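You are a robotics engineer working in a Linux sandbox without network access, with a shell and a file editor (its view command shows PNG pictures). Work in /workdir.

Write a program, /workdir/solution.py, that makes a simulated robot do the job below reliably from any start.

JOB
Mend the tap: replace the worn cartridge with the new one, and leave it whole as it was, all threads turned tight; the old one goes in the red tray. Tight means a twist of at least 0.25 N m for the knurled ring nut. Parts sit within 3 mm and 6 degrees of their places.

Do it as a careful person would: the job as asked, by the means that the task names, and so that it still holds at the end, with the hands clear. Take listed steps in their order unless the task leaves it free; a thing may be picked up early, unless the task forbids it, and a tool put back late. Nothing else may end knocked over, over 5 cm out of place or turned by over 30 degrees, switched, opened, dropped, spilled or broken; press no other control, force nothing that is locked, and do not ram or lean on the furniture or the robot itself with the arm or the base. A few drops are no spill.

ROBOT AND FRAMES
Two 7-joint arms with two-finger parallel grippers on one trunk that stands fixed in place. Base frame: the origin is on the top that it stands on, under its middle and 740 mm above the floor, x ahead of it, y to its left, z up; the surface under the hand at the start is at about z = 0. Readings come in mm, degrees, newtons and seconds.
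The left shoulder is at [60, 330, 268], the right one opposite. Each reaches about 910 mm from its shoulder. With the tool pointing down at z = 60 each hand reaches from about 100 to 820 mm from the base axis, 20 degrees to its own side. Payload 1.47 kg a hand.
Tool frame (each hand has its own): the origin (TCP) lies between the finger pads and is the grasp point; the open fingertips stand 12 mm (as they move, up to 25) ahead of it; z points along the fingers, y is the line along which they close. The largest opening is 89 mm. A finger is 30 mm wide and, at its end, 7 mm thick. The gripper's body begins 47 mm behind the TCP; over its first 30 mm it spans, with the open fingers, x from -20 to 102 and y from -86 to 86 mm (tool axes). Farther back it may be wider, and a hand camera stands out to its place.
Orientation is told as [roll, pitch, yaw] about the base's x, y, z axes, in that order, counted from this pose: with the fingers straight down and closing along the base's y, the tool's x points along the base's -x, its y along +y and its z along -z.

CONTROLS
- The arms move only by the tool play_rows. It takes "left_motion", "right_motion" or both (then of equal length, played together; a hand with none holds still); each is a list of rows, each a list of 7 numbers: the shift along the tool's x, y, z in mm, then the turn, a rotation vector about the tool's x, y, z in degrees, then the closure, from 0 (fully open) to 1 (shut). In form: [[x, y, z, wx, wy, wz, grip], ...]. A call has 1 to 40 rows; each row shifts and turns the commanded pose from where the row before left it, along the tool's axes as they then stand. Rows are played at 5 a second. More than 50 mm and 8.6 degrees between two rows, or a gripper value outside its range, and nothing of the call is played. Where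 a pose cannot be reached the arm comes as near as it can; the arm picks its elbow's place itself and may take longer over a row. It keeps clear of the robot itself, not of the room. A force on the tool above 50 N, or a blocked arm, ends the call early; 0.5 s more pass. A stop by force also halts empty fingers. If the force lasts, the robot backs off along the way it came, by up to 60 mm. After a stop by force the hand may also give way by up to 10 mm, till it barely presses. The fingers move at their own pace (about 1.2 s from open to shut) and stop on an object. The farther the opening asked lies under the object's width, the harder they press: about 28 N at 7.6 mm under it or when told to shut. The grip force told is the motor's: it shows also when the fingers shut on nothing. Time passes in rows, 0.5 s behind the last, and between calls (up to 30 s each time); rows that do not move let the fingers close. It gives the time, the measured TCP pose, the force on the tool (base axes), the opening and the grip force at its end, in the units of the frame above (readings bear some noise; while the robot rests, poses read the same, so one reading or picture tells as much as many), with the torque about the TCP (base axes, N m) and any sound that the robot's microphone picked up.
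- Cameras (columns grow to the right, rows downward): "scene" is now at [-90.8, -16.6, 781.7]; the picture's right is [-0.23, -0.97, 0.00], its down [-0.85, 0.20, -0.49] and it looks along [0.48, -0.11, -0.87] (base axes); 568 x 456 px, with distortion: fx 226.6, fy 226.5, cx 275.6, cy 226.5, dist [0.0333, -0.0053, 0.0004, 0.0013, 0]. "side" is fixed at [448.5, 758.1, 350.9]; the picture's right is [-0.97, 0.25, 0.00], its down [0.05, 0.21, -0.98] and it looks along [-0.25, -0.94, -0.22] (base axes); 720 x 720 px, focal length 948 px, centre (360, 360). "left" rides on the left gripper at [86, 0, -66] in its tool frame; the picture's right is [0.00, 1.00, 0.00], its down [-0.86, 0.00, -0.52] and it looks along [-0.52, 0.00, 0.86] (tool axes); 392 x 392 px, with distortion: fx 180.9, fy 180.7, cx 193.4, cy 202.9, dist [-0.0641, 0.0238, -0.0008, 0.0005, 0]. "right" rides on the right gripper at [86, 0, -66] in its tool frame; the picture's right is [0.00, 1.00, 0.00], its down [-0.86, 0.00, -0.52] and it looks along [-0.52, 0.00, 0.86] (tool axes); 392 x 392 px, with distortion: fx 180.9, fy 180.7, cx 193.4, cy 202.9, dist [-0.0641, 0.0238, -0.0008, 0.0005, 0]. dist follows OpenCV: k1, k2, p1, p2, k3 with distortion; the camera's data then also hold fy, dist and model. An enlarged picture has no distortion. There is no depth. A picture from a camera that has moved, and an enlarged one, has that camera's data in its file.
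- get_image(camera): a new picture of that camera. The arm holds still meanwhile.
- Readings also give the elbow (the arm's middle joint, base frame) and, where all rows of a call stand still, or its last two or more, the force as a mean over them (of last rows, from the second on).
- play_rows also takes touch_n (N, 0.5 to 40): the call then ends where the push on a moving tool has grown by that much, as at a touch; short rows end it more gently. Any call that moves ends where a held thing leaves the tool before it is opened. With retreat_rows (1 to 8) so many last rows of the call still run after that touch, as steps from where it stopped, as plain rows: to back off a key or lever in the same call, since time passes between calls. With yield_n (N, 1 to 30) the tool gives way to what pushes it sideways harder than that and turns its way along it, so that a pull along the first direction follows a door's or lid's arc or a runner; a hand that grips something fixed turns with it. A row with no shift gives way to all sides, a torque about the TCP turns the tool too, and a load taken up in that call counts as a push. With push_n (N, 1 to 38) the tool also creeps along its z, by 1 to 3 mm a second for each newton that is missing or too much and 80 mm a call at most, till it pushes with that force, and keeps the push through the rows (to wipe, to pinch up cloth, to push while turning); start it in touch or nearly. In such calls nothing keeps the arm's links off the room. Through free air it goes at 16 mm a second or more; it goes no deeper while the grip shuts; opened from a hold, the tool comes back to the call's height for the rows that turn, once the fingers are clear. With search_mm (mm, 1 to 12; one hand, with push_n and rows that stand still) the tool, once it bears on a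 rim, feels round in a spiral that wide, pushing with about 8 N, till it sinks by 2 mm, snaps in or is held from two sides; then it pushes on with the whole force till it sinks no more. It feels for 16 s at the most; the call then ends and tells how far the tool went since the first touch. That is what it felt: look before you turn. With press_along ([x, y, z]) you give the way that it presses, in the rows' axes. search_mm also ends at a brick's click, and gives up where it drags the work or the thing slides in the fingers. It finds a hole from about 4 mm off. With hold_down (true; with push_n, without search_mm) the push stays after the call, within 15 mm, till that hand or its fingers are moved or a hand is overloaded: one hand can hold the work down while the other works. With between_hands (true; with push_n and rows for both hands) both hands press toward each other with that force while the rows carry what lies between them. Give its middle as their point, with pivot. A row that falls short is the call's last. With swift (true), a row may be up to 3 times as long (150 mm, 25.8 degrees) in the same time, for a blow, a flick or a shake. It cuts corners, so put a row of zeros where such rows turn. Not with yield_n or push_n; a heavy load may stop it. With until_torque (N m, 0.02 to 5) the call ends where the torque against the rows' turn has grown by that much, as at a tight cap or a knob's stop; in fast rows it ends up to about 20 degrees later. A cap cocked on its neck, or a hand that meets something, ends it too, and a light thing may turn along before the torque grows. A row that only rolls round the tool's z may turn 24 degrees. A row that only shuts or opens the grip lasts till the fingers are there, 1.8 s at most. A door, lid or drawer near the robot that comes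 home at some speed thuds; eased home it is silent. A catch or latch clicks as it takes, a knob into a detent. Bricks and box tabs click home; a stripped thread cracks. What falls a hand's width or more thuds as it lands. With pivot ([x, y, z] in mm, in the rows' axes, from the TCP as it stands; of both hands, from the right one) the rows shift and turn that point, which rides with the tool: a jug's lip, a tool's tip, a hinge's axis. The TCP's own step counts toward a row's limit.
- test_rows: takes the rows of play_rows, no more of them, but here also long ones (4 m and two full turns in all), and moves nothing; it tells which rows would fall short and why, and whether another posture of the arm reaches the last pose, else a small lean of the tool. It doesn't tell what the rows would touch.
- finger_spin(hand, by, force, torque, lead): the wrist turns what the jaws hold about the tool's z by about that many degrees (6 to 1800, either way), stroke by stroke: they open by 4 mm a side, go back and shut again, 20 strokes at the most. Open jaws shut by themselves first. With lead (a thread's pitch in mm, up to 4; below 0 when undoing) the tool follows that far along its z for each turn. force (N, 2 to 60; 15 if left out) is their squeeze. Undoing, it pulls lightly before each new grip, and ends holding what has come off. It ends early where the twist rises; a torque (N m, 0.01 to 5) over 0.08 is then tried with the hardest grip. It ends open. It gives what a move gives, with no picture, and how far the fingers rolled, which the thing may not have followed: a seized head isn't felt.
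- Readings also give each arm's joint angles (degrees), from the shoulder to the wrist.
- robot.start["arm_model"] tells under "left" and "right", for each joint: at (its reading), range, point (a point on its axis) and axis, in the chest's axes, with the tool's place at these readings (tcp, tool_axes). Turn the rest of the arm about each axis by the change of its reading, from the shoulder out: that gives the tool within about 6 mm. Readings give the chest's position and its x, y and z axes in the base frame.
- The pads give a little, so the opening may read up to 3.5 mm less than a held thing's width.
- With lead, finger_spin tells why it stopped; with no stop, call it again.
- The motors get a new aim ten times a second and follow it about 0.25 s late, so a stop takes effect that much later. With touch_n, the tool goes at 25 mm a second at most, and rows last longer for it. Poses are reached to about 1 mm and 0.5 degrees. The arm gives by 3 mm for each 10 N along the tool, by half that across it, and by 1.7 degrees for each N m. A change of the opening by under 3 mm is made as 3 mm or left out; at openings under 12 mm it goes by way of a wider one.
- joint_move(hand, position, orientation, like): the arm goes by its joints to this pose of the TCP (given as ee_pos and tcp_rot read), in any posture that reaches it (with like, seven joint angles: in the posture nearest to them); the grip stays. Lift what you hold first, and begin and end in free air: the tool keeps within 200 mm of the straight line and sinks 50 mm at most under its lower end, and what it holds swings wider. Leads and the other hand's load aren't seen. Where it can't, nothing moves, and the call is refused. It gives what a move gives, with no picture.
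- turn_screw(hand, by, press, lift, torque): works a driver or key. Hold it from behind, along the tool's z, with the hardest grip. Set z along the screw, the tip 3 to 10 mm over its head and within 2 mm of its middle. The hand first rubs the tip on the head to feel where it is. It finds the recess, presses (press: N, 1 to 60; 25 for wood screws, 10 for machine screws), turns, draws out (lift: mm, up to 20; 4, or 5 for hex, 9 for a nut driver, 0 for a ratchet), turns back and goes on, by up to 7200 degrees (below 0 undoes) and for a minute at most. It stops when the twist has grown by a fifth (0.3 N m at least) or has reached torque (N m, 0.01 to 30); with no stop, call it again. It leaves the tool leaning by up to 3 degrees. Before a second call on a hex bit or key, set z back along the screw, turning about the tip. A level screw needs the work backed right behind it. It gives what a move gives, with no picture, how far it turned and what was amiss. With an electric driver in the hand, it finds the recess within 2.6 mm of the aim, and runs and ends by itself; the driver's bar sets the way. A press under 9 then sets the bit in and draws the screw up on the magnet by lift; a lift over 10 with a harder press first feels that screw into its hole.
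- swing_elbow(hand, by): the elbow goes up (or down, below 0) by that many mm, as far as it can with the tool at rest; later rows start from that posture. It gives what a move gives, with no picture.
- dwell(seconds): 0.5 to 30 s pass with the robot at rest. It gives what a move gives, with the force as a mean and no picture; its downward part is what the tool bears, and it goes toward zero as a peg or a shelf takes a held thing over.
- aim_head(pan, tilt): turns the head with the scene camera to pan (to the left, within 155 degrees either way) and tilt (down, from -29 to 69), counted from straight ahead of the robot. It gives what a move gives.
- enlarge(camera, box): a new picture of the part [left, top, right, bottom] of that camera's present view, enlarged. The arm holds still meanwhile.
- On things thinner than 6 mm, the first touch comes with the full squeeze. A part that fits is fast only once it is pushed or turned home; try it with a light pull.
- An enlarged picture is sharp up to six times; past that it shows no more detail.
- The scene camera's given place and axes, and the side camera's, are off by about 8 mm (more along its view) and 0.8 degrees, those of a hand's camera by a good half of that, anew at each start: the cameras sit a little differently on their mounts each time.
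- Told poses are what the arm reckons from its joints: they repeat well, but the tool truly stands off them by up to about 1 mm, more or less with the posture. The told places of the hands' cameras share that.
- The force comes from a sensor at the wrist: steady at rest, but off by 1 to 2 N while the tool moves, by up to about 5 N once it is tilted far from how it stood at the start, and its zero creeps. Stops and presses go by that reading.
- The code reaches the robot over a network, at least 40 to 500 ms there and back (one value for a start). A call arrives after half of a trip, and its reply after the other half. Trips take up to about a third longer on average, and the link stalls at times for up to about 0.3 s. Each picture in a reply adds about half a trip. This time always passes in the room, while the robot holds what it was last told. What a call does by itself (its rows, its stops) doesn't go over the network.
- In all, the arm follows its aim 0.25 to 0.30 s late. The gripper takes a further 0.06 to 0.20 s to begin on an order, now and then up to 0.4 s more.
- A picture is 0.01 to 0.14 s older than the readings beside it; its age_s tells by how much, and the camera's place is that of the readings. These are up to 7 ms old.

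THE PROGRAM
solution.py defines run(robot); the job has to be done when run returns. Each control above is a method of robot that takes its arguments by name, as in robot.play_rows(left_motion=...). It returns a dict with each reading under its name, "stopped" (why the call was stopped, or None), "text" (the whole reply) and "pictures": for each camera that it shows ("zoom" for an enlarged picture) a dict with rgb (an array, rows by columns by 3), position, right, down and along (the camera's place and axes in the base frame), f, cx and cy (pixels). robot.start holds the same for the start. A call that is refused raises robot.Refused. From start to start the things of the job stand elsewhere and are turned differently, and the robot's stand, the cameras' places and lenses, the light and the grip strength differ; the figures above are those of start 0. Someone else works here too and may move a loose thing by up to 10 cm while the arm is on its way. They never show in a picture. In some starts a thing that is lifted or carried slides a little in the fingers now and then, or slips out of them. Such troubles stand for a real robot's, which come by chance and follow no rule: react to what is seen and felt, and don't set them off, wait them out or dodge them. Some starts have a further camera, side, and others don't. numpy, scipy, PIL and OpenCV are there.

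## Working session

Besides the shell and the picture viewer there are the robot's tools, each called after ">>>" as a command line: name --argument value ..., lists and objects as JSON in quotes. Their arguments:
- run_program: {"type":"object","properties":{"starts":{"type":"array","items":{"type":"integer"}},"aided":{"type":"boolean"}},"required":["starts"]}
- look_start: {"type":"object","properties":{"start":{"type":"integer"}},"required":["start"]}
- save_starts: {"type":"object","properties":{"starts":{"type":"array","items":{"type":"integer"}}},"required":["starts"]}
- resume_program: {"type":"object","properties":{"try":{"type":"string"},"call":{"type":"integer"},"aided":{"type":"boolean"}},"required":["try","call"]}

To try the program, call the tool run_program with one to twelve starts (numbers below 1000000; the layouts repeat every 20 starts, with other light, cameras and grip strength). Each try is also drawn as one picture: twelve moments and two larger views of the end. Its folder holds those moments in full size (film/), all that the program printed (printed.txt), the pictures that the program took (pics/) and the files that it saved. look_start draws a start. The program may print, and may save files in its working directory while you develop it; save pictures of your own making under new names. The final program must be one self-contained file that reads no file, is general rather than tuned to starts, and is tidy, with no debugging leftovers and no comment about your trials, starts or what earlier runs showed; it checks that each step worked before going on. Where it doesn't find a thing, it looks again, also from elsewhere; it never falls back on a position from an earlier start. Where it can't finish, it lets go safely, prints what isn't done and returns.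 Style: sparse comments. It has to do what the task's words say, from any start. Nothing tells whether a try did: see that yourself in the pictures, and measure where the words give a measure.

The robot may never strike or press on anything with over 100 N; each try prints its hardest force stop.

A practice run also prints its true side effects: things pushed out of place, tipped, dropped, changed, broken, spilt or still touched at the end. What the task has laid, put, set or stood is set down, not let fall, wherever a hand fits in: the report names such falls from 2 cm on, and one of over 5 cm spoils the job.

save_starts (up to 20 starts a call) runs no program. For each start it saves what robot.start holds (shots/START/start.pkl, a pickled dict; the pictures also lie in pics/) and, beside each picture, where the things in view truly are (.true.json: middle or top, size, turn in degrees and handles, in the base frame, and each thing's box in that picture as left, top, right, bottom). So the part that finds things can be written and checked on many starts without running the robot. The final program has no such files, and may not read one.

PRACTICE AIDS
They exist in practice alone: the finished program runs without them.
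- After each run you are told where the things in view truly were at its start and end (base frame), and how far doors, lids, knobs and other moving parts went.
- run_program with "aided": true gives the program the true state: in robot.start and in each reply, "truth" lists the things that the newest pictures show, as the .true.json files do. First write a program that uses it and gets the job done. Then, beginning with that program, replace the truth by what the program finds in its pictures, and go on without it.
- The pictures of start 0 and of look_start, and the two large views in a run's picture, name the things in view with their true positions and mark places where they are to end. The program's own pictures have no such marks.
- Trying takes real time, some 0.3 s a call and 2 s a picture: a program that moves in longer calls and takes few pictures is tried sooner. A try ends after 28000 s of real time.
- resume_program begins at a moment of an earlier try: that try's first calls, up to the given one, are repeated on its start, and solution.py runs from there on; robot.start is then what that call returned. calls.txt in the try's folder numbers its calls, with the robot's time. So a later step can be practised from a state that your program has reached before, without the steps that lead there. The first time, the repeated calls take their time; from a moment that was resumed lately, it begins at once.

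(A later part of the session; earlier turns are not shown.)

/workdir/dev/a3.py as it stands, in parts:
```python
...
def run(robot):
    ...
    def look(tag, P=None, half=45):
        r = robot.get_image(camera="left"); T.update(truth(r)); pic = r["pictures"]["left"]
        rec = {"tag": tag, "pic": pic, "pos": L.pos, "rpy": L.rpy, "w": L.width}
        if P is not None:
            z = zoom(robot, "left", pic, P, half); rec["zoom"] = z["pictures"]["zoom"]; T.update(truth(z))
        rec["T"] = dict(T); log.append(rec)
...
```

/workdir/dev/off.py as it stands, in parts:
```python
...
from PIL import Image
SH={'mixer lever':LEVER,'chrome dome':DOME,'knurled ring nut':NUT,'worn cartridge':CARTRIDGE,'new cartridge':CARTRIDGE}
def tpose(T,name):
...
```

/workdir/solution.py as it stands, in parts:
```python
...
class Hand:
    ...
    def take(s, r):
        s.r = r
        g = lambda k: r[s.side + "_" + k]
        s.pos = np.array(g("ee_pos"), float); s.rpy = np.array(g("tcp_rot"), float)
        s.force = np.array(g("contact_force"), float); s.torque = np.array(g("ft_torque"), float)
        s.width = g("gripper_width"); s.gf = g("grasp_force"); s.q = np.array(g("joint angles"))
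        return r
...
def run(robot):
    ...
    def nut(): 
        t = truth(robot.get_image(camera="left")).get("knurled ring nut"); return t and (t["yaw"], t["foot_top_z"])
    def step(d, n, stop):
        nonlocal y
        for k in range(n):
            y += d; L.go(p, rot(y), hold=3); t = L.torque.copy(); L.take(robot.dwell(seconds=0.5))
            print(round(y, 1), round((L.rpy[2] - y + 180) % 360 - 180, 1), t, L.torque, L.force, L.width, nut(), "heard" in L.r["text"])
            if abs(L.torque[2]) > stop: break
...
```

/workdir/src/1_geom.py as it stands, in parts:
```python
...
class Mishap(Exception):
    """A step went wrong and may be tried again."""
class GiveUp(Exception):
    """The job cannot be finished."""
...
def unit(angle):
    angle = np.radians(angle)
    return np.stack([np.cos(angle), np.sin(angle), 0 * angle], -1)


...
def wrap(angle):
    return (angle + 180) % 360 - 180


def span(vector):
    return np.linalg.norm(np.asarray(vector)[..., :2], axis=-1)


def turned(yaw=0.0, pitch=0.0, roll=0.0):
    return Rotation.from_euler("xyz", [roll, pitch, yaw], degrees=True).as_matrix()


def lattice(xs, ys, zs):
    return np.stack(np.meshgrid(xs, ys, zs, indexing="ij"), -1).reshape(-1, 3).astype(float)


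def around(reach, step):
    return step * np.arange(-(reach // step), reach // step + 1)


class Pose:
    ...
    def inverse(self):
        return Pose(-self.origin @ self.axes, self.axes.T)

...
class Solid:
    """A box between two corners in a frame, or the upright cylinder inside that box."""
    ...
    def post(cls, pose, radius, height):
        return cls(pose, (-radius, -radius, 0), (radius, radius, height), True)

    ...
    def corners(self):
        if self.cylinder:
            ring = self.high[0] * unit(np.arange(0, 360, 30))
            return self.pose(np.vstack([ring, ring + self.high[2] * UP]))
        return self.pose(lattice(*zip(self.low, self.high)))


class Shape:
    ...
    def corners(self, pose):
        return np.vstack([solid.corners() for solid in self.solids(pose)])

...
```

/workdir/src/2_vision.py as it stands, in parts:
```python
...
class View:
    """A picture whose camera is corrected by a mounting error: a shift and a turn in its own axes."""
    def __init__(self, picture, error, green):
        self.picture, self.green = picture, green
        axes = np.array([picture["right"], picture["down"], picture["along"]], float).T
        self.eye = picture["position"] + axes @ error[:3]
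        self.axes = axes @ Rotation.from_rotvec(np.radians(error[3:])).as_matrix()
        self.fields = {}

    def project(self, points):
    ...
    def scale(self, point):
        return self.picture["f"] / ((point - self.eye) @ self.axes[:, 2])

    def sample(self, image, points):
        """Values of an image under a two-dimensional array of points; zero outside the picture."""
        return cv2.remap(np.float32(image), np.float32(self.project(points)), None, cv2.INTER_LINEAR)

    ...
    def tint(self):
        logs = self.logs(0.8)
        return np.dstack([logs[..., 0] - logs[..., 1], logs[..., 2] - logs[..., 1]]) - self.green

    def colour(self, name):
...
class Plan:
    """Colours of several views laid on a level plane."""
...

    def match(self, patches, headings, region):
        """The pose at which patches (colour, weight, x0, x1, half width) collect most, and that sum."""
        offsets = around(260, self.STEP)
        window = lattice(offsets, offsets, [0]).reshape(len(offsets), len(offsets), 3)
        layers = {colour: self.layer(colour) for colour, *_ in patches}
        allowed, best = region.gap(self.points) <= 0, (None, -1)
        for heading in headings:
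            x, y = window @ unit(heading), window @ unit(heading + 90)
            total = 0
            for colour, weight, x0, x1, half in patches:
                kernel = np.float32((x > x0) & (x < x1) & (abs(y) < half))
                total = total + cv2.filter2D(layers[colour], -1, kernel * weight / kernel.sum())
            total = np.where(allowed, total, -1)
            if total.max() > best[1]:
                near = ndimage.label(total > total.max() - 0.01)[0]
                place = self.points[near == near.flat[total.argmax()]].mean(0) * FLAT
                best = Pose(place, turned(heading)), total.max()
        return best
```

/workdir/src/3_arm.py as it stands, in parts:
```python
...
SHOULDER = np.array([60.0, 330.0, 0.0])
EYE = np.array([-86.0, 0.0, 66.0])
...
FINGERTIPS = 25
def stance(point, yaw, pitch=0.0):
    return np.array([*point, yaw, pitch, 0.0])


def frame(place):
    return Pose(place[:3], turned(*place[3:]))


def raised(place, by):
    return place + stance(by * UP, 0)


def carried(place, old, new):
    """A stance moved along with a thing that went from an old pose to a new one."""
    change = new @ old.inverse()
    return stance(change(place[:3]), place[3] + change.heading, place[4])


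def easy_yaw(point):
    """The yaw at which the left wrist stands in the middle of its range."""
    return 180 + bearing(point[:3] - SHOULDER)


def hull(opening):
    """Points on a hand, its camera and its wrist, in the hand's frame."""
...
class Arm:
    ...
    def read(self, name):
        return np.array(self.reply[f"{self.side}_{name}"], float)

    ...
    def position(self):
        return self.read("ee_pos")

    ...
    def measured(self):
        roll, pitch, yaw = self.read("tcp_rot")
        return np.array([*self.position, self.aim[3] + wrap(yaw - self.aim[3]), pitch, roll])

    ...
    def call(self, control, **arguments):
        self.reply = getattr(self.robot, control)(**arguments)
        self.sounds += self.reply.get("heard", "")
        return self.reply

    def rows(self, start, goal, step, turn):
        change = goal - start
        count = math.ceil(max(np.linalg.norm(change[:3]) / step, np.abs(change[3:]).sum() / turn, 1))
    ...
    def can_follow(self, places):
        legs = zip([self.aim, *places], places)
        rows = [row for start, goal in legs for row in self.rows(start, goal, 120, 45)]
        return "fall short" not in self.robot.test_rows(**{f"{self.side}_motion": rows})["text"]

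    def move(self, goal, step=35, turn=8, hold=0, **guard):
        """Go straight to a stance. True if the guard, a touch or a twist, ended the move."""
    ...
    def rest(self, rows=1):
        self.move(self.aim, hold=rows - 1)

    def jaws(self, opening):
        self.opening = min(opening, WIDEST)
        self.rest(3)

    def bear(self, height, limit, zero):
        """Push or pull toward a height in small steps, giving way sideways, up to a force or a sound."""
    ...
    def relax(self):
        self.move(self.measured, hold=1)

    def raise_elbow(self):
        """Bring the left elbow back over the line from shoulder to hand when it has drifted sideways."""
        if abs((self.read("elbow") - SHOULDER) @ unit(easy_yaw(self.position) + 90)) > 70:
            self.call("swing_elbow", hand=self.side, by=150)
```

```bash
cd /workdir; python3 - <<'EOF'
s=open('src/3_arm.py').read()
s=s.replace('''        self.reply = getattr(self.robot, control)(**arguments)
        self.sounds += self.reply.get("heard", "")
        return self.reply
''','''        reply = getattr(self.robot, control)(**arguments)
        self.reply = {**self.reply, **reply}
        self.sounds += reply["text"].partition("heard:")[2].split("\\n")[0]
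        return reply
''')
open('src/3_arm.py','w').write(s)
EOF
cat > src/4_bench.py <<'EOF'


# The bench

CEILING = 330
CRUISE = 100
OUTLOOKS = ((300, 100, 20), (230, -20, 0), (260, -60, 200), (330, 220, 200), (420, -20, 110), (400, 250, 60))
BOARD = (("wood", 2, -56, 56, 65), ("wood", -1.5, -80, 80, 90))
TRAY = (("red", 2, -66, 66, 51), ("red", -1.7, -86, 86, 71))
LEAFLET = (("paper", 1, 0, 30, 210), ("table", 1, -30, -4, 240), ("table", -3, 0, 30, 210), ("table", 2, 0, 30, 250))
BLUE_BODY = (("blue", 1, -12, 12, 12),)
BASE = Pose((0, 0, 0))
ROBOT = (Solid.post(Pose(SHOULDER), 66, 340), Solid.post(Pose(SHOULDER * [1, -1, 1]), 66, 340),
         Solid.post(BASE, 54, 45), Solid(BASE, (-80, -28, 0), (80, 28, 110)), Solid(BASE, (-95, -25, 0), (15, 25, 800)))


class Part:
    """seat: height of its foot on the tap. grip: height of the TCP over its foot. width: what the jaws then read.

    facing: for a part that must point along the spout, its best heading in the hand.
    tips: the opening with which the fingertips press on its top.
    """

    def __init__(self, name, shape, seat, grip, width, facing=None, tips=0):
        self.name, self.shape, self.seat, self.grip, self.width = name, shape, seat, grip, width
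        self.facing, self.tips, self.opening, self.pose = facing, tips, width + 19, None


class Bench:
    """What is known of the work place, and how the left hand gets about in it and looks at it."""

    def __init__(self, robot):
        self.arm, self.other_arm = Arm(robot, "left"), Arm(robot, "right")
        self.lever = Part("lever", LEVER, 144, 23, 41.6, facing=0, tips=12)
        self.dome = Part("dome", DOME, 105, 26, 51.3, tips=26)
        self.nut = Part("ring nut", NUT, 108, 24, 44.4)
        self.worn = Part("worn cartridge", CARTRIDGE, 82, 67, 21.7)
        self.new = Part("new cartridge", CARTRIDGE, 82, 67, 21.7, facing=165)
        self.parts = (self.lever, self.dome, self.nut, self.worn, self.new)
        self.tap = self.tray = self.leaflet = self.held = self.hold = self.lens = self.green = self.plan = None
        self.error = np.zeros(6)

    def seat(self, part):
        return self.tap @ Pose(part.seat * UP)

    def on_tap(self, point):
        return span(point[:3] - self.tap.origin) < 8

    def solids(self, part=None, tap=True):
        """All known things but the part; without tap, not the tap and what is on it either."""
        solids = list(ROBOT)
        if self.leaflet:
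            solids.append(Solid(self.leaflet @ Pose((-10, 0, 0), turned(pitch=27)), (0, -225, -100), (200, 225, 305)))
        if self.tray:
            solids += [Solid(self.tray @ Pose((0, 0, 0), turned(side)), (x - 6, -y - 5, 0), (x + 6, y + 5, 25))
                       for side, x, y in ((0, 64, 50), (90, 49, 65), (180, 64, 50), (270, 49, 65))]
        if self.tap and tap:
            solids += [Solid(self.tap, (-57, -86, 0), (57, 86, 16)), Solid.post(self.tap, 26, 117),
                       Solid(self.tap, (0, -12, 40), (124, 12, 82))]
        for other in self.parts:
            if other.pose and other not in (part, self.held) and (tap or not self.on_tap(other.pose.origin)):
                solids += other.shape.solids(other.pose)
        return solids

    def room(self, points, part=None, tap=True):
        """The least gap between known things and each row of points."""
        return np.min([solid.gap(points).min(-1) for solid in self.solids(part, tap)], 0)

    def travel(self, goal, onward=()):
        """Go up, across and down to a stance, past all known things. False if there is no such way."""
        arm, start, ways = self.arm, self.arm.aim, []
        body = hull(max(arm.opening, arm.width))
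        if self.held:
            body = np.vstack([body, self.held.shape.corners(self.hold)])
        heights = np.linspace(max(start[2], goal[2]), max(start[2], CEILING), 16)
        for middle in ((start + goal) / 2, np.r_[start[:3], goal[3:]], np.r_[goal[:3], start[3:]]):
            path = np.vstack([np.linspace(start, middle, 8), np.linspace(middle, goal, 8)])
            swept = np.vstack([frame(raised(place, -place[2]))(body) for place in path])
            for height in heights:
                high = height + swept[:, 2].min() > CRUISE or span(goal - start) < 25
                if high and self.room(swept + height * UP) > 10:
                    ways.append([raised(place, height - place[2]) for place in (start, middle, goal)])
                    break
        for rise, middle, over in sorted(ways, key=lambda way: way[0][2] // 40):
            if arm.can_follow([rise, middle, over, goal, *onward]):
                straight = np.allclose(middle, (rise + over) / 2)
                for place in [rise, over] if straight else [rise, middle, over]:
                    if np.abs(place - arm.aim).max() > 1:
                        arm.move(place, step=self.pace)
                arm.raise_elbow()
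                arm.reach(goal, within=1.5, step=self.pace)
                return True
        return False

    @property
    def pace(self):
        return 15 if self.held else 35

    def approach(self, options, lift, part):
        """Travel to a height over the best of some (stance, cost) options that has room and is in reach."""
        body, ranked = hull(part.opening), []
        for goal, cost in options:
            strain = abs(goal[3] - easy_yaw(goal))
            if strain < 165:
                room = self.room(frame(goal)(body), part, tap=not self.on_tap(goal))
                if room > 4:
                    ranked.append((cost + 3 * max(0, 35 - room) + 0.05 * strain + max(0, strain - 130), goal))
        for _, goal in sorted(ranked, key=lambda item: item[0])[:12]:
            if self.travel(raised(goal, lift), [goal]):
                return goal
        raise Mishap("the hand has no room")

    def view(self, picture):
        return View(picture, self.error, self.green)

    def look(self):
        picture = self.arm.call("get_image", camera="left")["pictures"]["left"]
        self.lens = picture, self.arm.hand
        if self.green is None:
            self.green = np.median(View(picture, self.error, 0).tint()[:220], (0, 1))
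        return self.view(picture)

    def zoom(self, centre, half):
        """An enlarged view of so many mm round a point."""
        picture, hand = self.lens
        view, point = self.view(picture), hand(self.arm.hand.inverse()(centre))
        size = min(picture["rgb"].shape[:2])
        half = int(np.clip(half * view.scale(point), 20, size // 2))
        x, y = (int(np.clip(value, half, size - half)) for value in view.project(point))
        reply = self.arm.call("enlarge", camera="left", box=[x - half, y - half, x + half, y + half])
        return self.view(reply["pictures"]["zoom"])

    def sight(self, part, guess, reach, free="xy", view=None):
        """The part's pose near a guess as the camera sees it now, or None."""
        view = view or self.zoom(guess(part.shape.height / 2 * UP), 45 + reach[0] / 2)
        turns, free = ((-8, 0, 8), free + "c") if part is self.lever else ((0,), free)
        pose, score = fit([view], part.shape, [Pose(guess.origin, turned(t) @ guess.axes) for t in turns], reach, free)
        return pose if score > 0.3 else None

    def sweep(self):
        """Wide views of the bench, one more each time."""
        views = []
        for x, y, yaw in OUTLOOKS:
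            if self.travel(stance((x, y, CEILING), yaw)):
                views.append(self.look())
                yield views

    def stow_other_arm(self, side):
        arm = self.other_arm
        arm.opening = 0
        if arm.aim[1] > -60:
            arm.move(stance((470, -60, CEILING), -15))
        arm.move(stance((470, side, CEILING), -40))

    def survey(self):
        """Find the tap, the leaflet, the tray and the new cartridge."""
        for arm in (self.other_arm, self.arm):
            arm.move(raised(arm.aim, CEILING - arm.aim[2]))
            if arm is self.other_arm:
                self.stow_other_arm(-260)
        for views in self.sweep():
            if len(views) >= 3 and self.lay_out(views):
                break
        if not (self.tap and self.tray):
            raise GiveUp("the tap or the tray was not found")
        self.stow_other_arm(np.clip(self.tap.origin[1] - 510, -420, -260))
        self.calibrate()
        self.lay_out([self.view(view.picture) for view in views], tap=self.tap)
        for part in (self.lever, self.dome, self.nut, self.worn):
            part.pose = self.seat(part)

    def lay_out(self, views, tap=None):
        self.plan = Plan(views, 0)
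        self.leaflet = self.plan.match(LEAFLET, range(-45, 46, 3), Solid(BASE, (200, -250, -1), (700, 550, 50)), 1.5)
        before = self.leaflet or Pose((700, 0, 0))
        region = Solid(before, (-650, -600, -1), (-20, 600, 50))
        self.tap = tap or Plan(views, 15).match(BOARD, range(150, 211, 6), region, 0.6)
        self.tray = Plan(views, 14).match(TRAY, range(0, 180, 10), region, 0.6)
        self.new.pose = Plan(views, 22).match(BLUE_BODY, [0], region, 0.6)
        return self.leaflet and self.tap and self.tray and self.new.pose

    def calibrate(self):
        """Find the tap's axis and the camera's mounting error from the lever, seen from all round."""
        def misfit(values):
            seat = Pose((*values[6:8], self.lever.seat), turned(values[8]))
            misses = [values[:3] / 5, values[3:6] / 0.6]
            for picture, seen in sightings:
                camera = View(picture, values[:6], 0).camera
                pose = camera @ seen
                miss = (pose(top) - seat(top)) @ camera.axes
                ray = seen(top) / np.linalg.norm(seen(top))
                misses += [np.cross(miss, ray) / 0.3, [miss @ ray / 2, wrap(pose.heading - seat.heading) / 0.8]]
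            return np.concatenate(misses)

        top, sightings, easy = self.lever.shape.height * UP, [], easy_yaw(self.tap.origin)
        values = np.r_[self.error, self.tap.origin[:2], self.tap.heading]
        for height, turn in ((285, 110), (210, 110), (210, 40), (210, -40), (210, -110), (285, -110), (250, 0)):
            self.lever.pose = self.seat(self.lever)
            if not self.travel(stance(self.tap(height * UP), easy + turn)):
                continue
            reach = (6, 6, 6) if sightings else (25, 25, 10)
            view = self.zoom(self.lever.pose(top / 2), 45 + reach[0])
            pose = self.sight(self.lever, self.lever.pose, reach, "xyz", view)
            if pose:
                sightings.append((view.picture, view.camera.inverse() @ pose))
                values = least_squares(misfit, values, loss="soft_l1").x
                self.error, self.tap = values[:6], Pose((*values[6:8], 0), turned(values[8]))
        if len(sightings) < 4:
            raise GiveUp("the tap's lever was not seen well enough")
EOF
cat > src/6_job.py <<'EOF'


# The job

def yaws(first=0.0, step=15):
    return first + np.arange(-360, 450, step)


class Job(Bench):

    def grips(self, part):
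        """Stances that take a standing part from above, each with a cost."""
        centre, options = part.pose(part.grip * UP), []
        if part is self.lever:
            return [(stance(centre, yaw), abs(wrap(yaw - part.pose.heading)) / 6) for yaw in yaws(part.pose.heading, 180)]
        for yaw in yaws(part.pose.heading):
            goal, cost = stance(centre, yaw), 0
            if not self.on_tap(centre) and self.room(np.linspace(frame(goal)(EYE + 60 * UP), centre, 30), part) < 10:
                cost += 40
            if part is self.new:
                facing = (part.pose.heading - yaw) % 360
                cost += 0.3 * abs(facing - part.facing) + 100 * (not self.mountable(facing))
            options.append((goal, cost))
        return options

    def mountable(self, facing):
        """Whether a lug at this heading in the hand is in view and can be turned to the notch."""
        return abs(wrap(facing - 180)) < 36 and abs(wrap(self.tap.heading - facing - easy_yaw(self.tap.origin))) < 155

    def placing(self, foot, yaw):
        return stance(foot - turned(yaw) @ self.hold.origin, yaw)

    def grasp(self, part, grips):
        arm = self.arm
        arm.opening = part.opening
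        for _ in range(3):
            expected = part.pose
            goal = self.approach(grips(part), 60, part)
            if self.on_tap(expected.origin):
                break
            self.confirm(part, 20)
            goal = carried(goal, expected, part.pose)
            if span(part.pose.origin - expected.origin) < 6:
                break
        arm.reach(raised(goal, 60))
        if arm.move(goal, step=15, touch_n=6):
            raise Mishap("the hand met something")
        arm.reach(goal)
        zero = arm.force
        arm.jaws(0)
        self.held, self.hold = part, arm.hand.inverse() @ part.pose
        return zero

    def confirm(self, part, reach):
        pose = self.sight(part, part.pose, (reach, reach, 0))
        if not pose:
            raise Mishap("it is not where it was")
        part.pose = pose

    def check_width(self, part):
        if abs(self.arm.width - part.width) > 3:
            self.held = None
            raise Mishap("it is not held as it should be")

    def inspect(self, part):
        """Measure where the part sits in the hand."""
        self.check_width(part)
        hand = self.arm.hand
        guess = hand @ self.hold
        view = self.zoom(guess(0.55 * part.shape.height * UP), 48)
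        pose = self.sight(part, guess, (4.5, 4.5, 7.5), "xyz", view)
        if pose and abs(pose.origin[2] - guess.origin[2]) < 2.5:
            pose = self.sight(part, guess, (4.5, 4.5, 0), "xy", view)
        if not pose:
            self.held = None
            raise Mishap("it does not sit right in the hand")
        self.hold = hand.inverse() @ pose
        if part is self.new and abs(wrap(self.hold.heading - 180)) < 45:
            self.hold = hand.inverse() @ (find_lug(view, pose) or pose)

    def clear_of_tap(self, part):
        """How far the part is lifted from its seat to be free of the tap."""
        return (117 if part.shape is CARTRIDGE else 160) + 14 - part.seat

    def find_lug(self, part):
        for height in (170, 300, 240):
            options = [(stance(part.pose.origin - turned(yaw) @ EYE * FLAT + height * UP, yaw), 0) for yaw in yaws()]
            self.approach(options, 0, part)
            self.confirm(part, 25)
            pose = find_lug(self.zoom(part.pose(40 * UP), 30), part.pose)
            if pose:
                part.pose = pose
                return
        raise Mishap("its lug was not seen")

    def take(self, part):
        arm, on_tap = self.arm, self.on_tap(part.pose.origin)
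        if part is self.new and not on_tap:
            self.find_lug(part)
        zero = self.grasp(part, self.grips)
        self.check_width(part)
        if on_tap and part is self.nut:
            self.unscrew()
        elif on_tap:
            arm.bear(arm.position[2] + 8, 40, zero)
        height = part.seat + self.clear_of_tap(part) if on_tap else 40
        arm.move(raised(arm.aim, height - self.hold.origin[2] - arm.aim[2]), step=7)
        self.inspect(part)

    def regrip(self, foot, yaw):
        """Let the ring nut go, turn the hand and grip again. Returns the force on the empty hand."""
        arm, goal = self.arm, stance(self.tap((foot + self.nut.grip) * UP), yaw)
        arm.jaws(self.nut.width + 12)
        arm.reach(goal, turn=23)
        zero = arm.force
        arm.jaws(0)
        self.check_width(self.nut)
        self.hold = Pose(-self.nut.grip * UP)
        return zero

    def unscrew(self):
        arm, easy, foot = self.arm, easy_yaw(self.tap.origin), self.nut.pose.origin[2]
        for _ in range(14):
            zero = self.regrip(foot, easy - STROKE / 2)
            foot = min(foot + LEAD * STROKE / 360, self.nut.seat + 6)
            arm.move(self.placing(self.tap(foot * UP), easy + STROKE / 2))
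            height = arm.position[2]
            arm.move(raised(arm.aim, 2.5), hold=2)
            if arm.position[2] - height > 1.5 and (arm.force - zero)[2] > -2.2:
                return
            arm.move(raised(arm.aim, -2.5))
        raise Mishap("it does not come off its thread")

    def tighten(self):
        arm, easy, foot = self.arm, easy_yaw(self.tap.origin), self.arm.position[2] + self.hold.origin[2]
        for stroke in range(12):
            if stroke:
                self.regrip(foot, easy + STROKE / 2)
            foot = max(foot - LEAD * STROKE / 360, self.nut.seat)
            arm.move(raised(arm.aim, -1.5))
            if arm.move(self.placing(self.tap((foot - 1.5) * UP), easy - STROKE / 2), turn=6, until_torque=0.25):
                if self.snug():
                    return
        raise Mishap("it does not get tight")

    def snug(self):
        """Turn on a degree at a time until the mean twist is enough."""
        twists = []
        for _ in range(20):
            self.arm.move(self.arm.aim + stance((0, 0, 0), -1), hold=1)
            twists.append(self.arm.read("ft_torque")[2])
            self.arm.rest()
            twists.append(self.arm.read("ft_torque")[2])
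            if len(twists) >= 6 and np.mean(twists[-6:]) > TIGHT:
                return True
        return False

    def release(self, part):
        arm = self.arm
        part.pose = arm.hand @ self.hold
        arm.jaws(part.opening)
        self.held, arm.aim = None, arm.measured

    def set_down(self, part, foot, yaw):
        arm = self.arm
        self.inspect(part)
        goal = self.placing(foot, yaw)
        arm.reach(raised(goal, 30), within=1, step=self.pace)
        self.check_width(part)
        if not arm.move(raised(goal, -6), step=2.5, touch_n=3):
            raise Mishap("it did not touch down")
        if arm.position[2] > goal[2] + 8:
            raise Mishap("something is in the way")
        self.release(part)
        part.pose.origin[2] = foot[2]
        arm.move(raised(arm.aim, 60), step=20)
        self.confirm(part, 6)

    def spots(self, part):
        """Free places near the tap, nearest first."""
        points = self.tap.origin + lattice(around(300, 20), np.arange(-380, 70, 20), [0])
        points = points[(span(points - SHOULDER) > 240) & (span(points) > 190) & (span(points * [1, -1, 1] - SHOULDER) > 260)]
        points = points[self.room(points[:, None] + np.outer(range(10, 90, 20), UP), part) > 65]
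        return points[np.argsort(span(points - self.tap.origin))]

    def park(self, part):
        refused = []
        for _ in range(4):
            options = []
            for spot in [s for s in self.spots(part) if all(span(s - other) > 60 for other in refused)][:50]:
                for yaw in easy_yaw(spot) + around(120, 30):
                    goal = self.placing(spot, yaw)
                    room = self.room(part.shape.corners(frame(goal) @ self.hold), part)
                    turn = 0 if part.facing is None else wrap(yaw + self.hold.heading - part.facing - easy_yaw(spot))
                    options.append((goal, 0.2 * span(spot - self.tap.origin) + 3 * max(0, 45 - room) + 0.2 * abs(turn)))
            goal = self.approach(options, 90, part)
            spot = frame(goal)(self.hold.origin) * FLAT
            view = self.look()
            ground = frame(raised(goal, -goal[2]))(lattice(around(30, 5), around(45, 5), [0]))
            if view.sample(view.colour("table"), ground[None]).mean() > 0.85:
                return self.set_down(part, spot, goal[3])
            refused.append(spot)
        raise Mishap("there is no free place for it")

    def find_tray(self):
        region = Solid.post(self.tray @ Pose(-UP), 150, 50)
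        tray = Plan([self.look()], 14).match(TRAY, range(0, 180, 10), region, 0.6)
        if not tray:
            found = (Plan(views, 14).match(TRAY, range(0, 180, 10), region, 0.6) for views in self.sweep())
            tray = next(filter(None, found), None)
        if not tray:
            raise GiveUp("the tray is gone")
        moved, self.tray = span(tray.origin - self.tray.origin), tray
        return moved

    def scrap(self, part):
        for _ in range(3):
            goal = self.approach([(self.placing(self.tray(4 * UP), yaw), 0) for yaw in yaws()], 110, part)
            if self.find_tray() < 15:
                return self.set_down(part, self.tray(4 * UP), goal[3])
        raise Mishap("the tray does not stay put")

    def mount(self, part):
        arm, seat, lift = self.arm, self.seat(part), self.clear_of_tap(part)
        if part is self.new and not self.mountable(self.hold.heading):
            raise Mishap("it has to be gripped anew to turn its lug")
        if part.facing is not None:
            choices = yaws(seat.heading - self.hold.heading, 360)
        else:
            choices = [easy_yaw(seat.origin) + STROKE / 2] if part is self.nut else yaws()
        yaw = self.approach([(self.placing(seat.origin, yaw), 0) for yaw in choices], lift, part)[3]
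        self.inspect(part)
        if part.facing is not None:
            yaw += wrap(seat.heading - self.hold.heading - yaw)
        goal = self.placing(seat.origin, yaw)
        if part is self.nut:
            goal = raised(goal, THREAD)
        arm.reach(raised(goal, lift - 5), within=0.4)
        zero, arm.sounds = arm.force, ""
        arm.move(goal, step=3, touch_n=3)
        arm.bear(goal[2], {self.nut: 5, self.new: 28}.get(part, 16), zero)
        if arm.position[2] > goal[2] + 6:
            arm.move(raised(goal, lift), step=7)
            raise Mishap("it does not go on")
        arm.relax()
        if part is self.nut:
            self.tighten()
        self.release(part)
        part.pose = seat
        if part is not self.nut:
            self.press(part)
        arm.move(raised(arm.aim, 205 - arm.aim[2]), step=20)
        self.check_seat(part)

    def press(self, part):
        """Press a part home with the fingertips."""
        arm = self.arm
        goal = stance(self.tap((part.seat + part.shape.height + FINGERTIPS) * UP), arm.aim[3])
        arm.reach(raised(goal, 12))
        arm.jaws(part.tips)
        zero = arm.force
        arm.move(raised(goal, -4), step=2, touch_n=3)
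        if "snap" not in arm.sounds:
            arm.bear(goal[2] - 4, 24 if part is self.new else 40, zero)
        proud = arm.position[2] - goal[2]
        arm.move(raised(arm.measured, 10), step=10)
        arm.jaws(part.opening)
        if abs(proud) > 2 or (part is not self.new and "snap" not in arm.sounds):
            raise Mishap("it is not home")

    def check_seat(self, part):
        seat = self.seat(part)
        if part is self.new:
            self.approach([(stance(self.tap(205 * UP), seat.heading - 180 + turn), abs(turn)) for turn in around(30, 10)], 0, part)
        view = self.zoom(seat(0.6 * part.shape.height * UP), 45)
        pose = self.sight(part, seat, (3, 3, 3), "xy", view)
        if pose and part is self.new:
            pose = find_lug(view, pose)
        if not pose or span(pose.origin - seat.origin) > 2.5 or abs(wrap(pose.heading - seat.heading)) > 4.5:
            raise Mishap("it does not sit right")

    def recover(self, part):
        raise GiveUp("no recovery yet")

    def transfer(self, part, finish):
        for attempt in range(6):
            try:
                if attempt:
                    self.recover(part)
                self.take(part)
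                return finish(part)
            except Mishap as trouble:
                print(f"{part.name}: {trouble}")
        raise GiveUp(f"the {part.name} could not be handled")

    def steps(self):
        return [("take the lever off", self.lever, self.park),
                ("take the dome off", self.dome, self.park),
                ("unscrew the ring nut", self.nut, self.park),
                ("put the worn cartridge in the tray", self.worn, self.scrap),
                ("fit the new cartridge", self.new, self.mount),
                ("tighten the ring nut", self.nut, self.mount),
                ("snap the dome on", self.dome, self.mount),
                ("snap the lever on", self.lever, self.mount)]

    def withdraw(self):
        self.arm.move(raised(self.arm.aim, max(0, 300 - self.arm.aim[2])))


def run(robot):
    job = Job(robot)
    steps = job.steps()
    try:
        job.survey()
        while steps:
            job.transfer(*steps[0][1:])
            steps.pop(0)
    except (GiveUp, Mishap, robot.Refused) as trouble:
        print(f"Stopped: {trouble}. Not done: {', '.join(step[0] for step in steps)}.")
    job.withdraw()
EOF
python3 - <<'EOF'
s=open('/workdir/src/6_job.py').read()
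s=s.replace("# The job\n\n","# The job\n\nLEAD, THREAD, STROKE, TIGHT = 1.5, 4, 160, 0.38\n\n\n")
open('/workdir/src/6_job.py','w').write(s)
s=open('/workdir/src/2_vision.py').read()
s=s.replace('''        self.eye = picture["position"] + axes @ error[:3]
        self.axes = axes @ Rotation.from_rotvec(np.radians(error[3:])).as_matrix()
''','''        self.camera = Pose(picture["position"], axes) @ Pose(error[:3], turned(*error[:2:-1]))
        self.eye, self.axes = self.camera.origin, self.camera.axes
''')
s=s.replace('''    def match(self, patches, headings, region):
        """The pose at which patches (colour, weight, x0, x1, half width) collect most, and that sum."""''','''    def match(self, patches, headings, region, least):
        """The pose at which patches (colour, weight, x0, x1, half width) collect most, or None if too little."""''')
s=s.replace("best = region.gap(self.points) <= 0, (None, -1)","best = region.gap(self.points) <= 0, (None, least)")
s=s.replace("        return best\n","        return best[0]\n")
open('/workdir/src/2_vision.py','w').write(s)
EOF
cat > dev/trace.py <<'EOF'


# ---- development tracing ----
import pickle, builtins, traceback, time, zlib
np.set_printoptions(precision=1, suppress=True, linewidth=200)
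LOG, TRUTH, JOB = [], {}, []
NAMES = {"lever": "mixer lever", "dome": "chrome dome", "ring nut": "knurled ring nut", "worn cartridge": "worn cartridge", "new cartridge": "new cartridge"}
def say(*a):
    open("log.txt", "a").write(" ".join(map(str, a)) + "\n")
def print(*a):
    say("!!", *a); builtins.print(*a)
def true_pose(name):
    t = TRUTH.get(NAMES.get(name, name))
    if not t: return None
    off = {"lever": 33.5, "new cartridge": 1.5, "worn cartridge": 1.5}.get(name, 0)
    return Pose(np.array([*t["centre"][:2], t["foot_top_z"][0]]) - off * unit(t["yaw"] - 90), turned(t["yaw"] - 90))
def versus(name, pose):
    t = true_pose(name)
    if t is None or pose is None: return ""
    T = TRUTH[NAMES.get(name, name)]
    if T["tilt"] > 8: return f"TILTED {T['centre']} {T['tilt']} yaw {T['yaw']} z {T['foot_top_z']}"
    return f"err {pose.origin - t.origin}" + (f" {wrap(pose.heading - t.heading):.1f}deg" if name in ("lever", "new cartridge") else "") + (f" tilt {T['tilt']}" if T["tilt"] > 1 else "")
class Spy:
    def __init__(s, robot): s.robot, s.start, s.Refused, s.n = robot, robot.start, robot.Refused, 0; s.note(robot.start)
    def note(s, r):
        t = r.get("truth") or []
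        if isinstance(t, dict): t = t.get("things", [])
        TRUTH.update({x["name"]: x for x in t})
    def __getattr__(s, name):
        def call(**kw):
            if HOOK: HOOK[0](s, name, kw)
            r = getattr(s.robot, name)(**kw); s.n += 1
            if r.get("pictures"): s.note(r)
            extra = [l for l in r["text"].split("\n") if not l.startswith(("t:", "left_", "right_", "chest", "head", "every row"))]
            extra = [l for l in extra if "asked" not in l and name not in ("get_image", "enlarge")]
            if extra: say(f"   #{s.n} {name}", [e[:230] for e in extra])
            for p in (r.get("pictures") or {}).values():
                LOG.append({"tag": "/".join(STACK[-3:]), "n": s.n, "pic": p, "T": dict(TRUTH), "error": JOB[0].error, "green": JOB[0].green, "aim": JOB[0].arm.measured, "tap": JOB[0].tap and (JOB[0].tap.origin, JOB[0].tap.heading), "kind": name})
            return r
        return call
STACK, HOOK, SCORES = [], [], []
_fit = fit
def fit(*a, **k):
    r = _fit(*a, **k); SCORES.append(round(r[1], 2)); return r
def state():
    a = JOB[0].arm
    return f"#{a.robot.n} t={a.reply['t']:.0f} at {a.measured[:5]} F={a.force} w={a.width}"
def traced(cls, name, after=None, quiet=False):
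    inner = getattr(cls, name)
    def outer(self, *a, **k):
        part = next((x for x in a if isinstance(x, Part)), None)
        STACK.append(name + (":" + part.name.split()[0] if part and len(STACK) < 2 else "")); t0 = time.time(); del SCORES[:]
        try:
            r = inner(self, *a, **k)
            if not quiet: say("  " * (len(STACK) - 1) + name, part.name if part else "", after(self, r, part, a) if after else state(), f"[{time.time() - t0:.0f}s]" if time.time() - t0 > 15 else "")
            return r
        except Exception as e:
            if not getattr(e, "told", 0): say("  " * (len(STACK) - 1) + name, "RAISED", repr(e), state(), SCORES); e.told = 1
            raise
        finally: STACK.pop()
    setattr(cls, name, outer)
def flat_err(pose, name, shift=0):
    t = TRUTH.get(name)
    return None if not (pose and t) else (pose(np.array([shift, 0, 0])) - t["centre"])[:2]
traced(Bench, "lay_out", lambda s, r, p, a: f"views {len(a[0])} tap {s.tap and (s.tap.origin, round(s.tap.heading))} {flat_err(s.tap, 'chrome dome')} tray {s.tray and s.tray.origin} {flat_err(s.tray, 'red tray')} leaflet {s.leaflet and s.leaflet.origin} {flat_err(s.leaflet, 'leaflet', 96)} new {s.new.pose and s.new.pose.origin} {flat_err(s.new.pose, 'new cartridge')}")
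traced(Bench, "calibrate", lambda s, r, p, a: f"error {s.error} tap {s.tap.origin} {s.tap.heading:.1f} {flat_err(s.tap, 'chrome dome')}")
traced(Bench, "sight", lambda s, r, p, a: f"{SCORES} {r and r.origin} {r and round(r.heading, 1)} {versus(p.name, r)}")
traced(Bench, "approach", lambda s, r, p, a: f"{r[:5]} strain {r[3] - easy_yaw(r):.0f} room {s.room(frame(r)(hull(p.opening)), p, not s.on_tap(r)):.0f} q {s.arm.read('joint angles')}")
traced(Arm, "bear", lambda s, r, p, a: f"to {a[0]:.1f} dF {s.force - a[2]} {state()}")
traced(Job, "inspect", lambda s, r, p, a: f"hold {s.hold.origin} {s.hold.heading:.1f} {versus(p.name, s.arm.hand @ s.hold)}")
traced(Job, "find_lug", lambda s, r, p, a: versus(p.name, p.pose))
traced(Job, "find_tray", lambda s, r, p, a: f"moved {r:.0f} {flat_err(s.tray, 'red tray')}")
traced(Job, "snug", lambda s, r, p, a: f"{r} T {s.arm.read('ft_torque')[2]:.2f} {state()}")
for n in ("transfer", "grasp", "regrip", "release", "press", "check_seat", "recover", "survey"): traced(Job, n)
for n in ("take", "park", "scrap", "mount"): traced(Job, n, quiet=True)
_init = Job.__init__
def init(self, robot): JOB.append(self); _init(self, robot)
Job.__init__ = init
_run = run
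def run(robot):
    try: _run(Spy(robot))
    except Exception: say("!!EXC", traceback.format_exc())
    finally: open("log.pkl", "wb").write(pickle.dumps(LOG))
EOF
cat > mk <<'EOF'
#!/bin/sh
cd /workdir; cat src/*.py "$@" > solution.py; python3 -c "import ast;ast.parse(open('solution.py').read())"
EOF
./mk dev/trace.py; python3 -c "exec(open('solution.py').read())"; python3 -m pyflakes solution.py 2>&1 | head
```

```text
python3.13: No module named pyflakes
```

>>> run_program --starts '[11]' --aided true

```text
start 11: the program ran to its end; ended at 600 s after 383 calls; force stops 0; side effects: none; picture: runs/018_start11/film.png
truly, at the start (base frame, mm): new cartridge middle [353.0, 4.0, 39.0], turned -16.0 degrees; chrome dome middle [270.0, 100.0, 122.0], turned -90.0 degrees; mixer lever middle [236.0, 100.0, 158.0], turned -90.0 degrees; worn cartridge middle [268.0, 100.0, 121.0], turned -90.0 degrees; scrap top [339.0, -123.0, 4.0], turned 143.0 degrees; leaflet middle [536.0, 139.0, 133.0], turned -90.0 degrees; red tray middle [339.0, -123.0, 13.0], turned 143.0 degrees
truly, at the end (base frame, mm): new cartridge middle [268.0, 100.0, 121.0], turned -92.0 degrees; knurled ring nut middle [270.0, 100.0, 117.0], turned -49.0 degrees; chrome dome middle [270.0, 100.0, 122.0], turned -89.0 degrees; mixer lever middle [179.0, -30.0, 14.0], turned -161.0 degrees; worn cartridge middle [341.0, -122.0, 43.0], turned -179.0 degrees; scrap top [339.0, -123.0, 4.0], turned 143.0 degrees; leaflet middle [536.0, 139.0, 133.0], turned -90.0 degrees; red tray middle [339.0, -123.0, 13.0], turned 143.0 degrees
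dome: stopped in row 3 (left hand): the held thing left the tool; the commanded pose is now the measured one
Stopped: no recovery yet. Not done: snap the dome on, snap the lever on.
```

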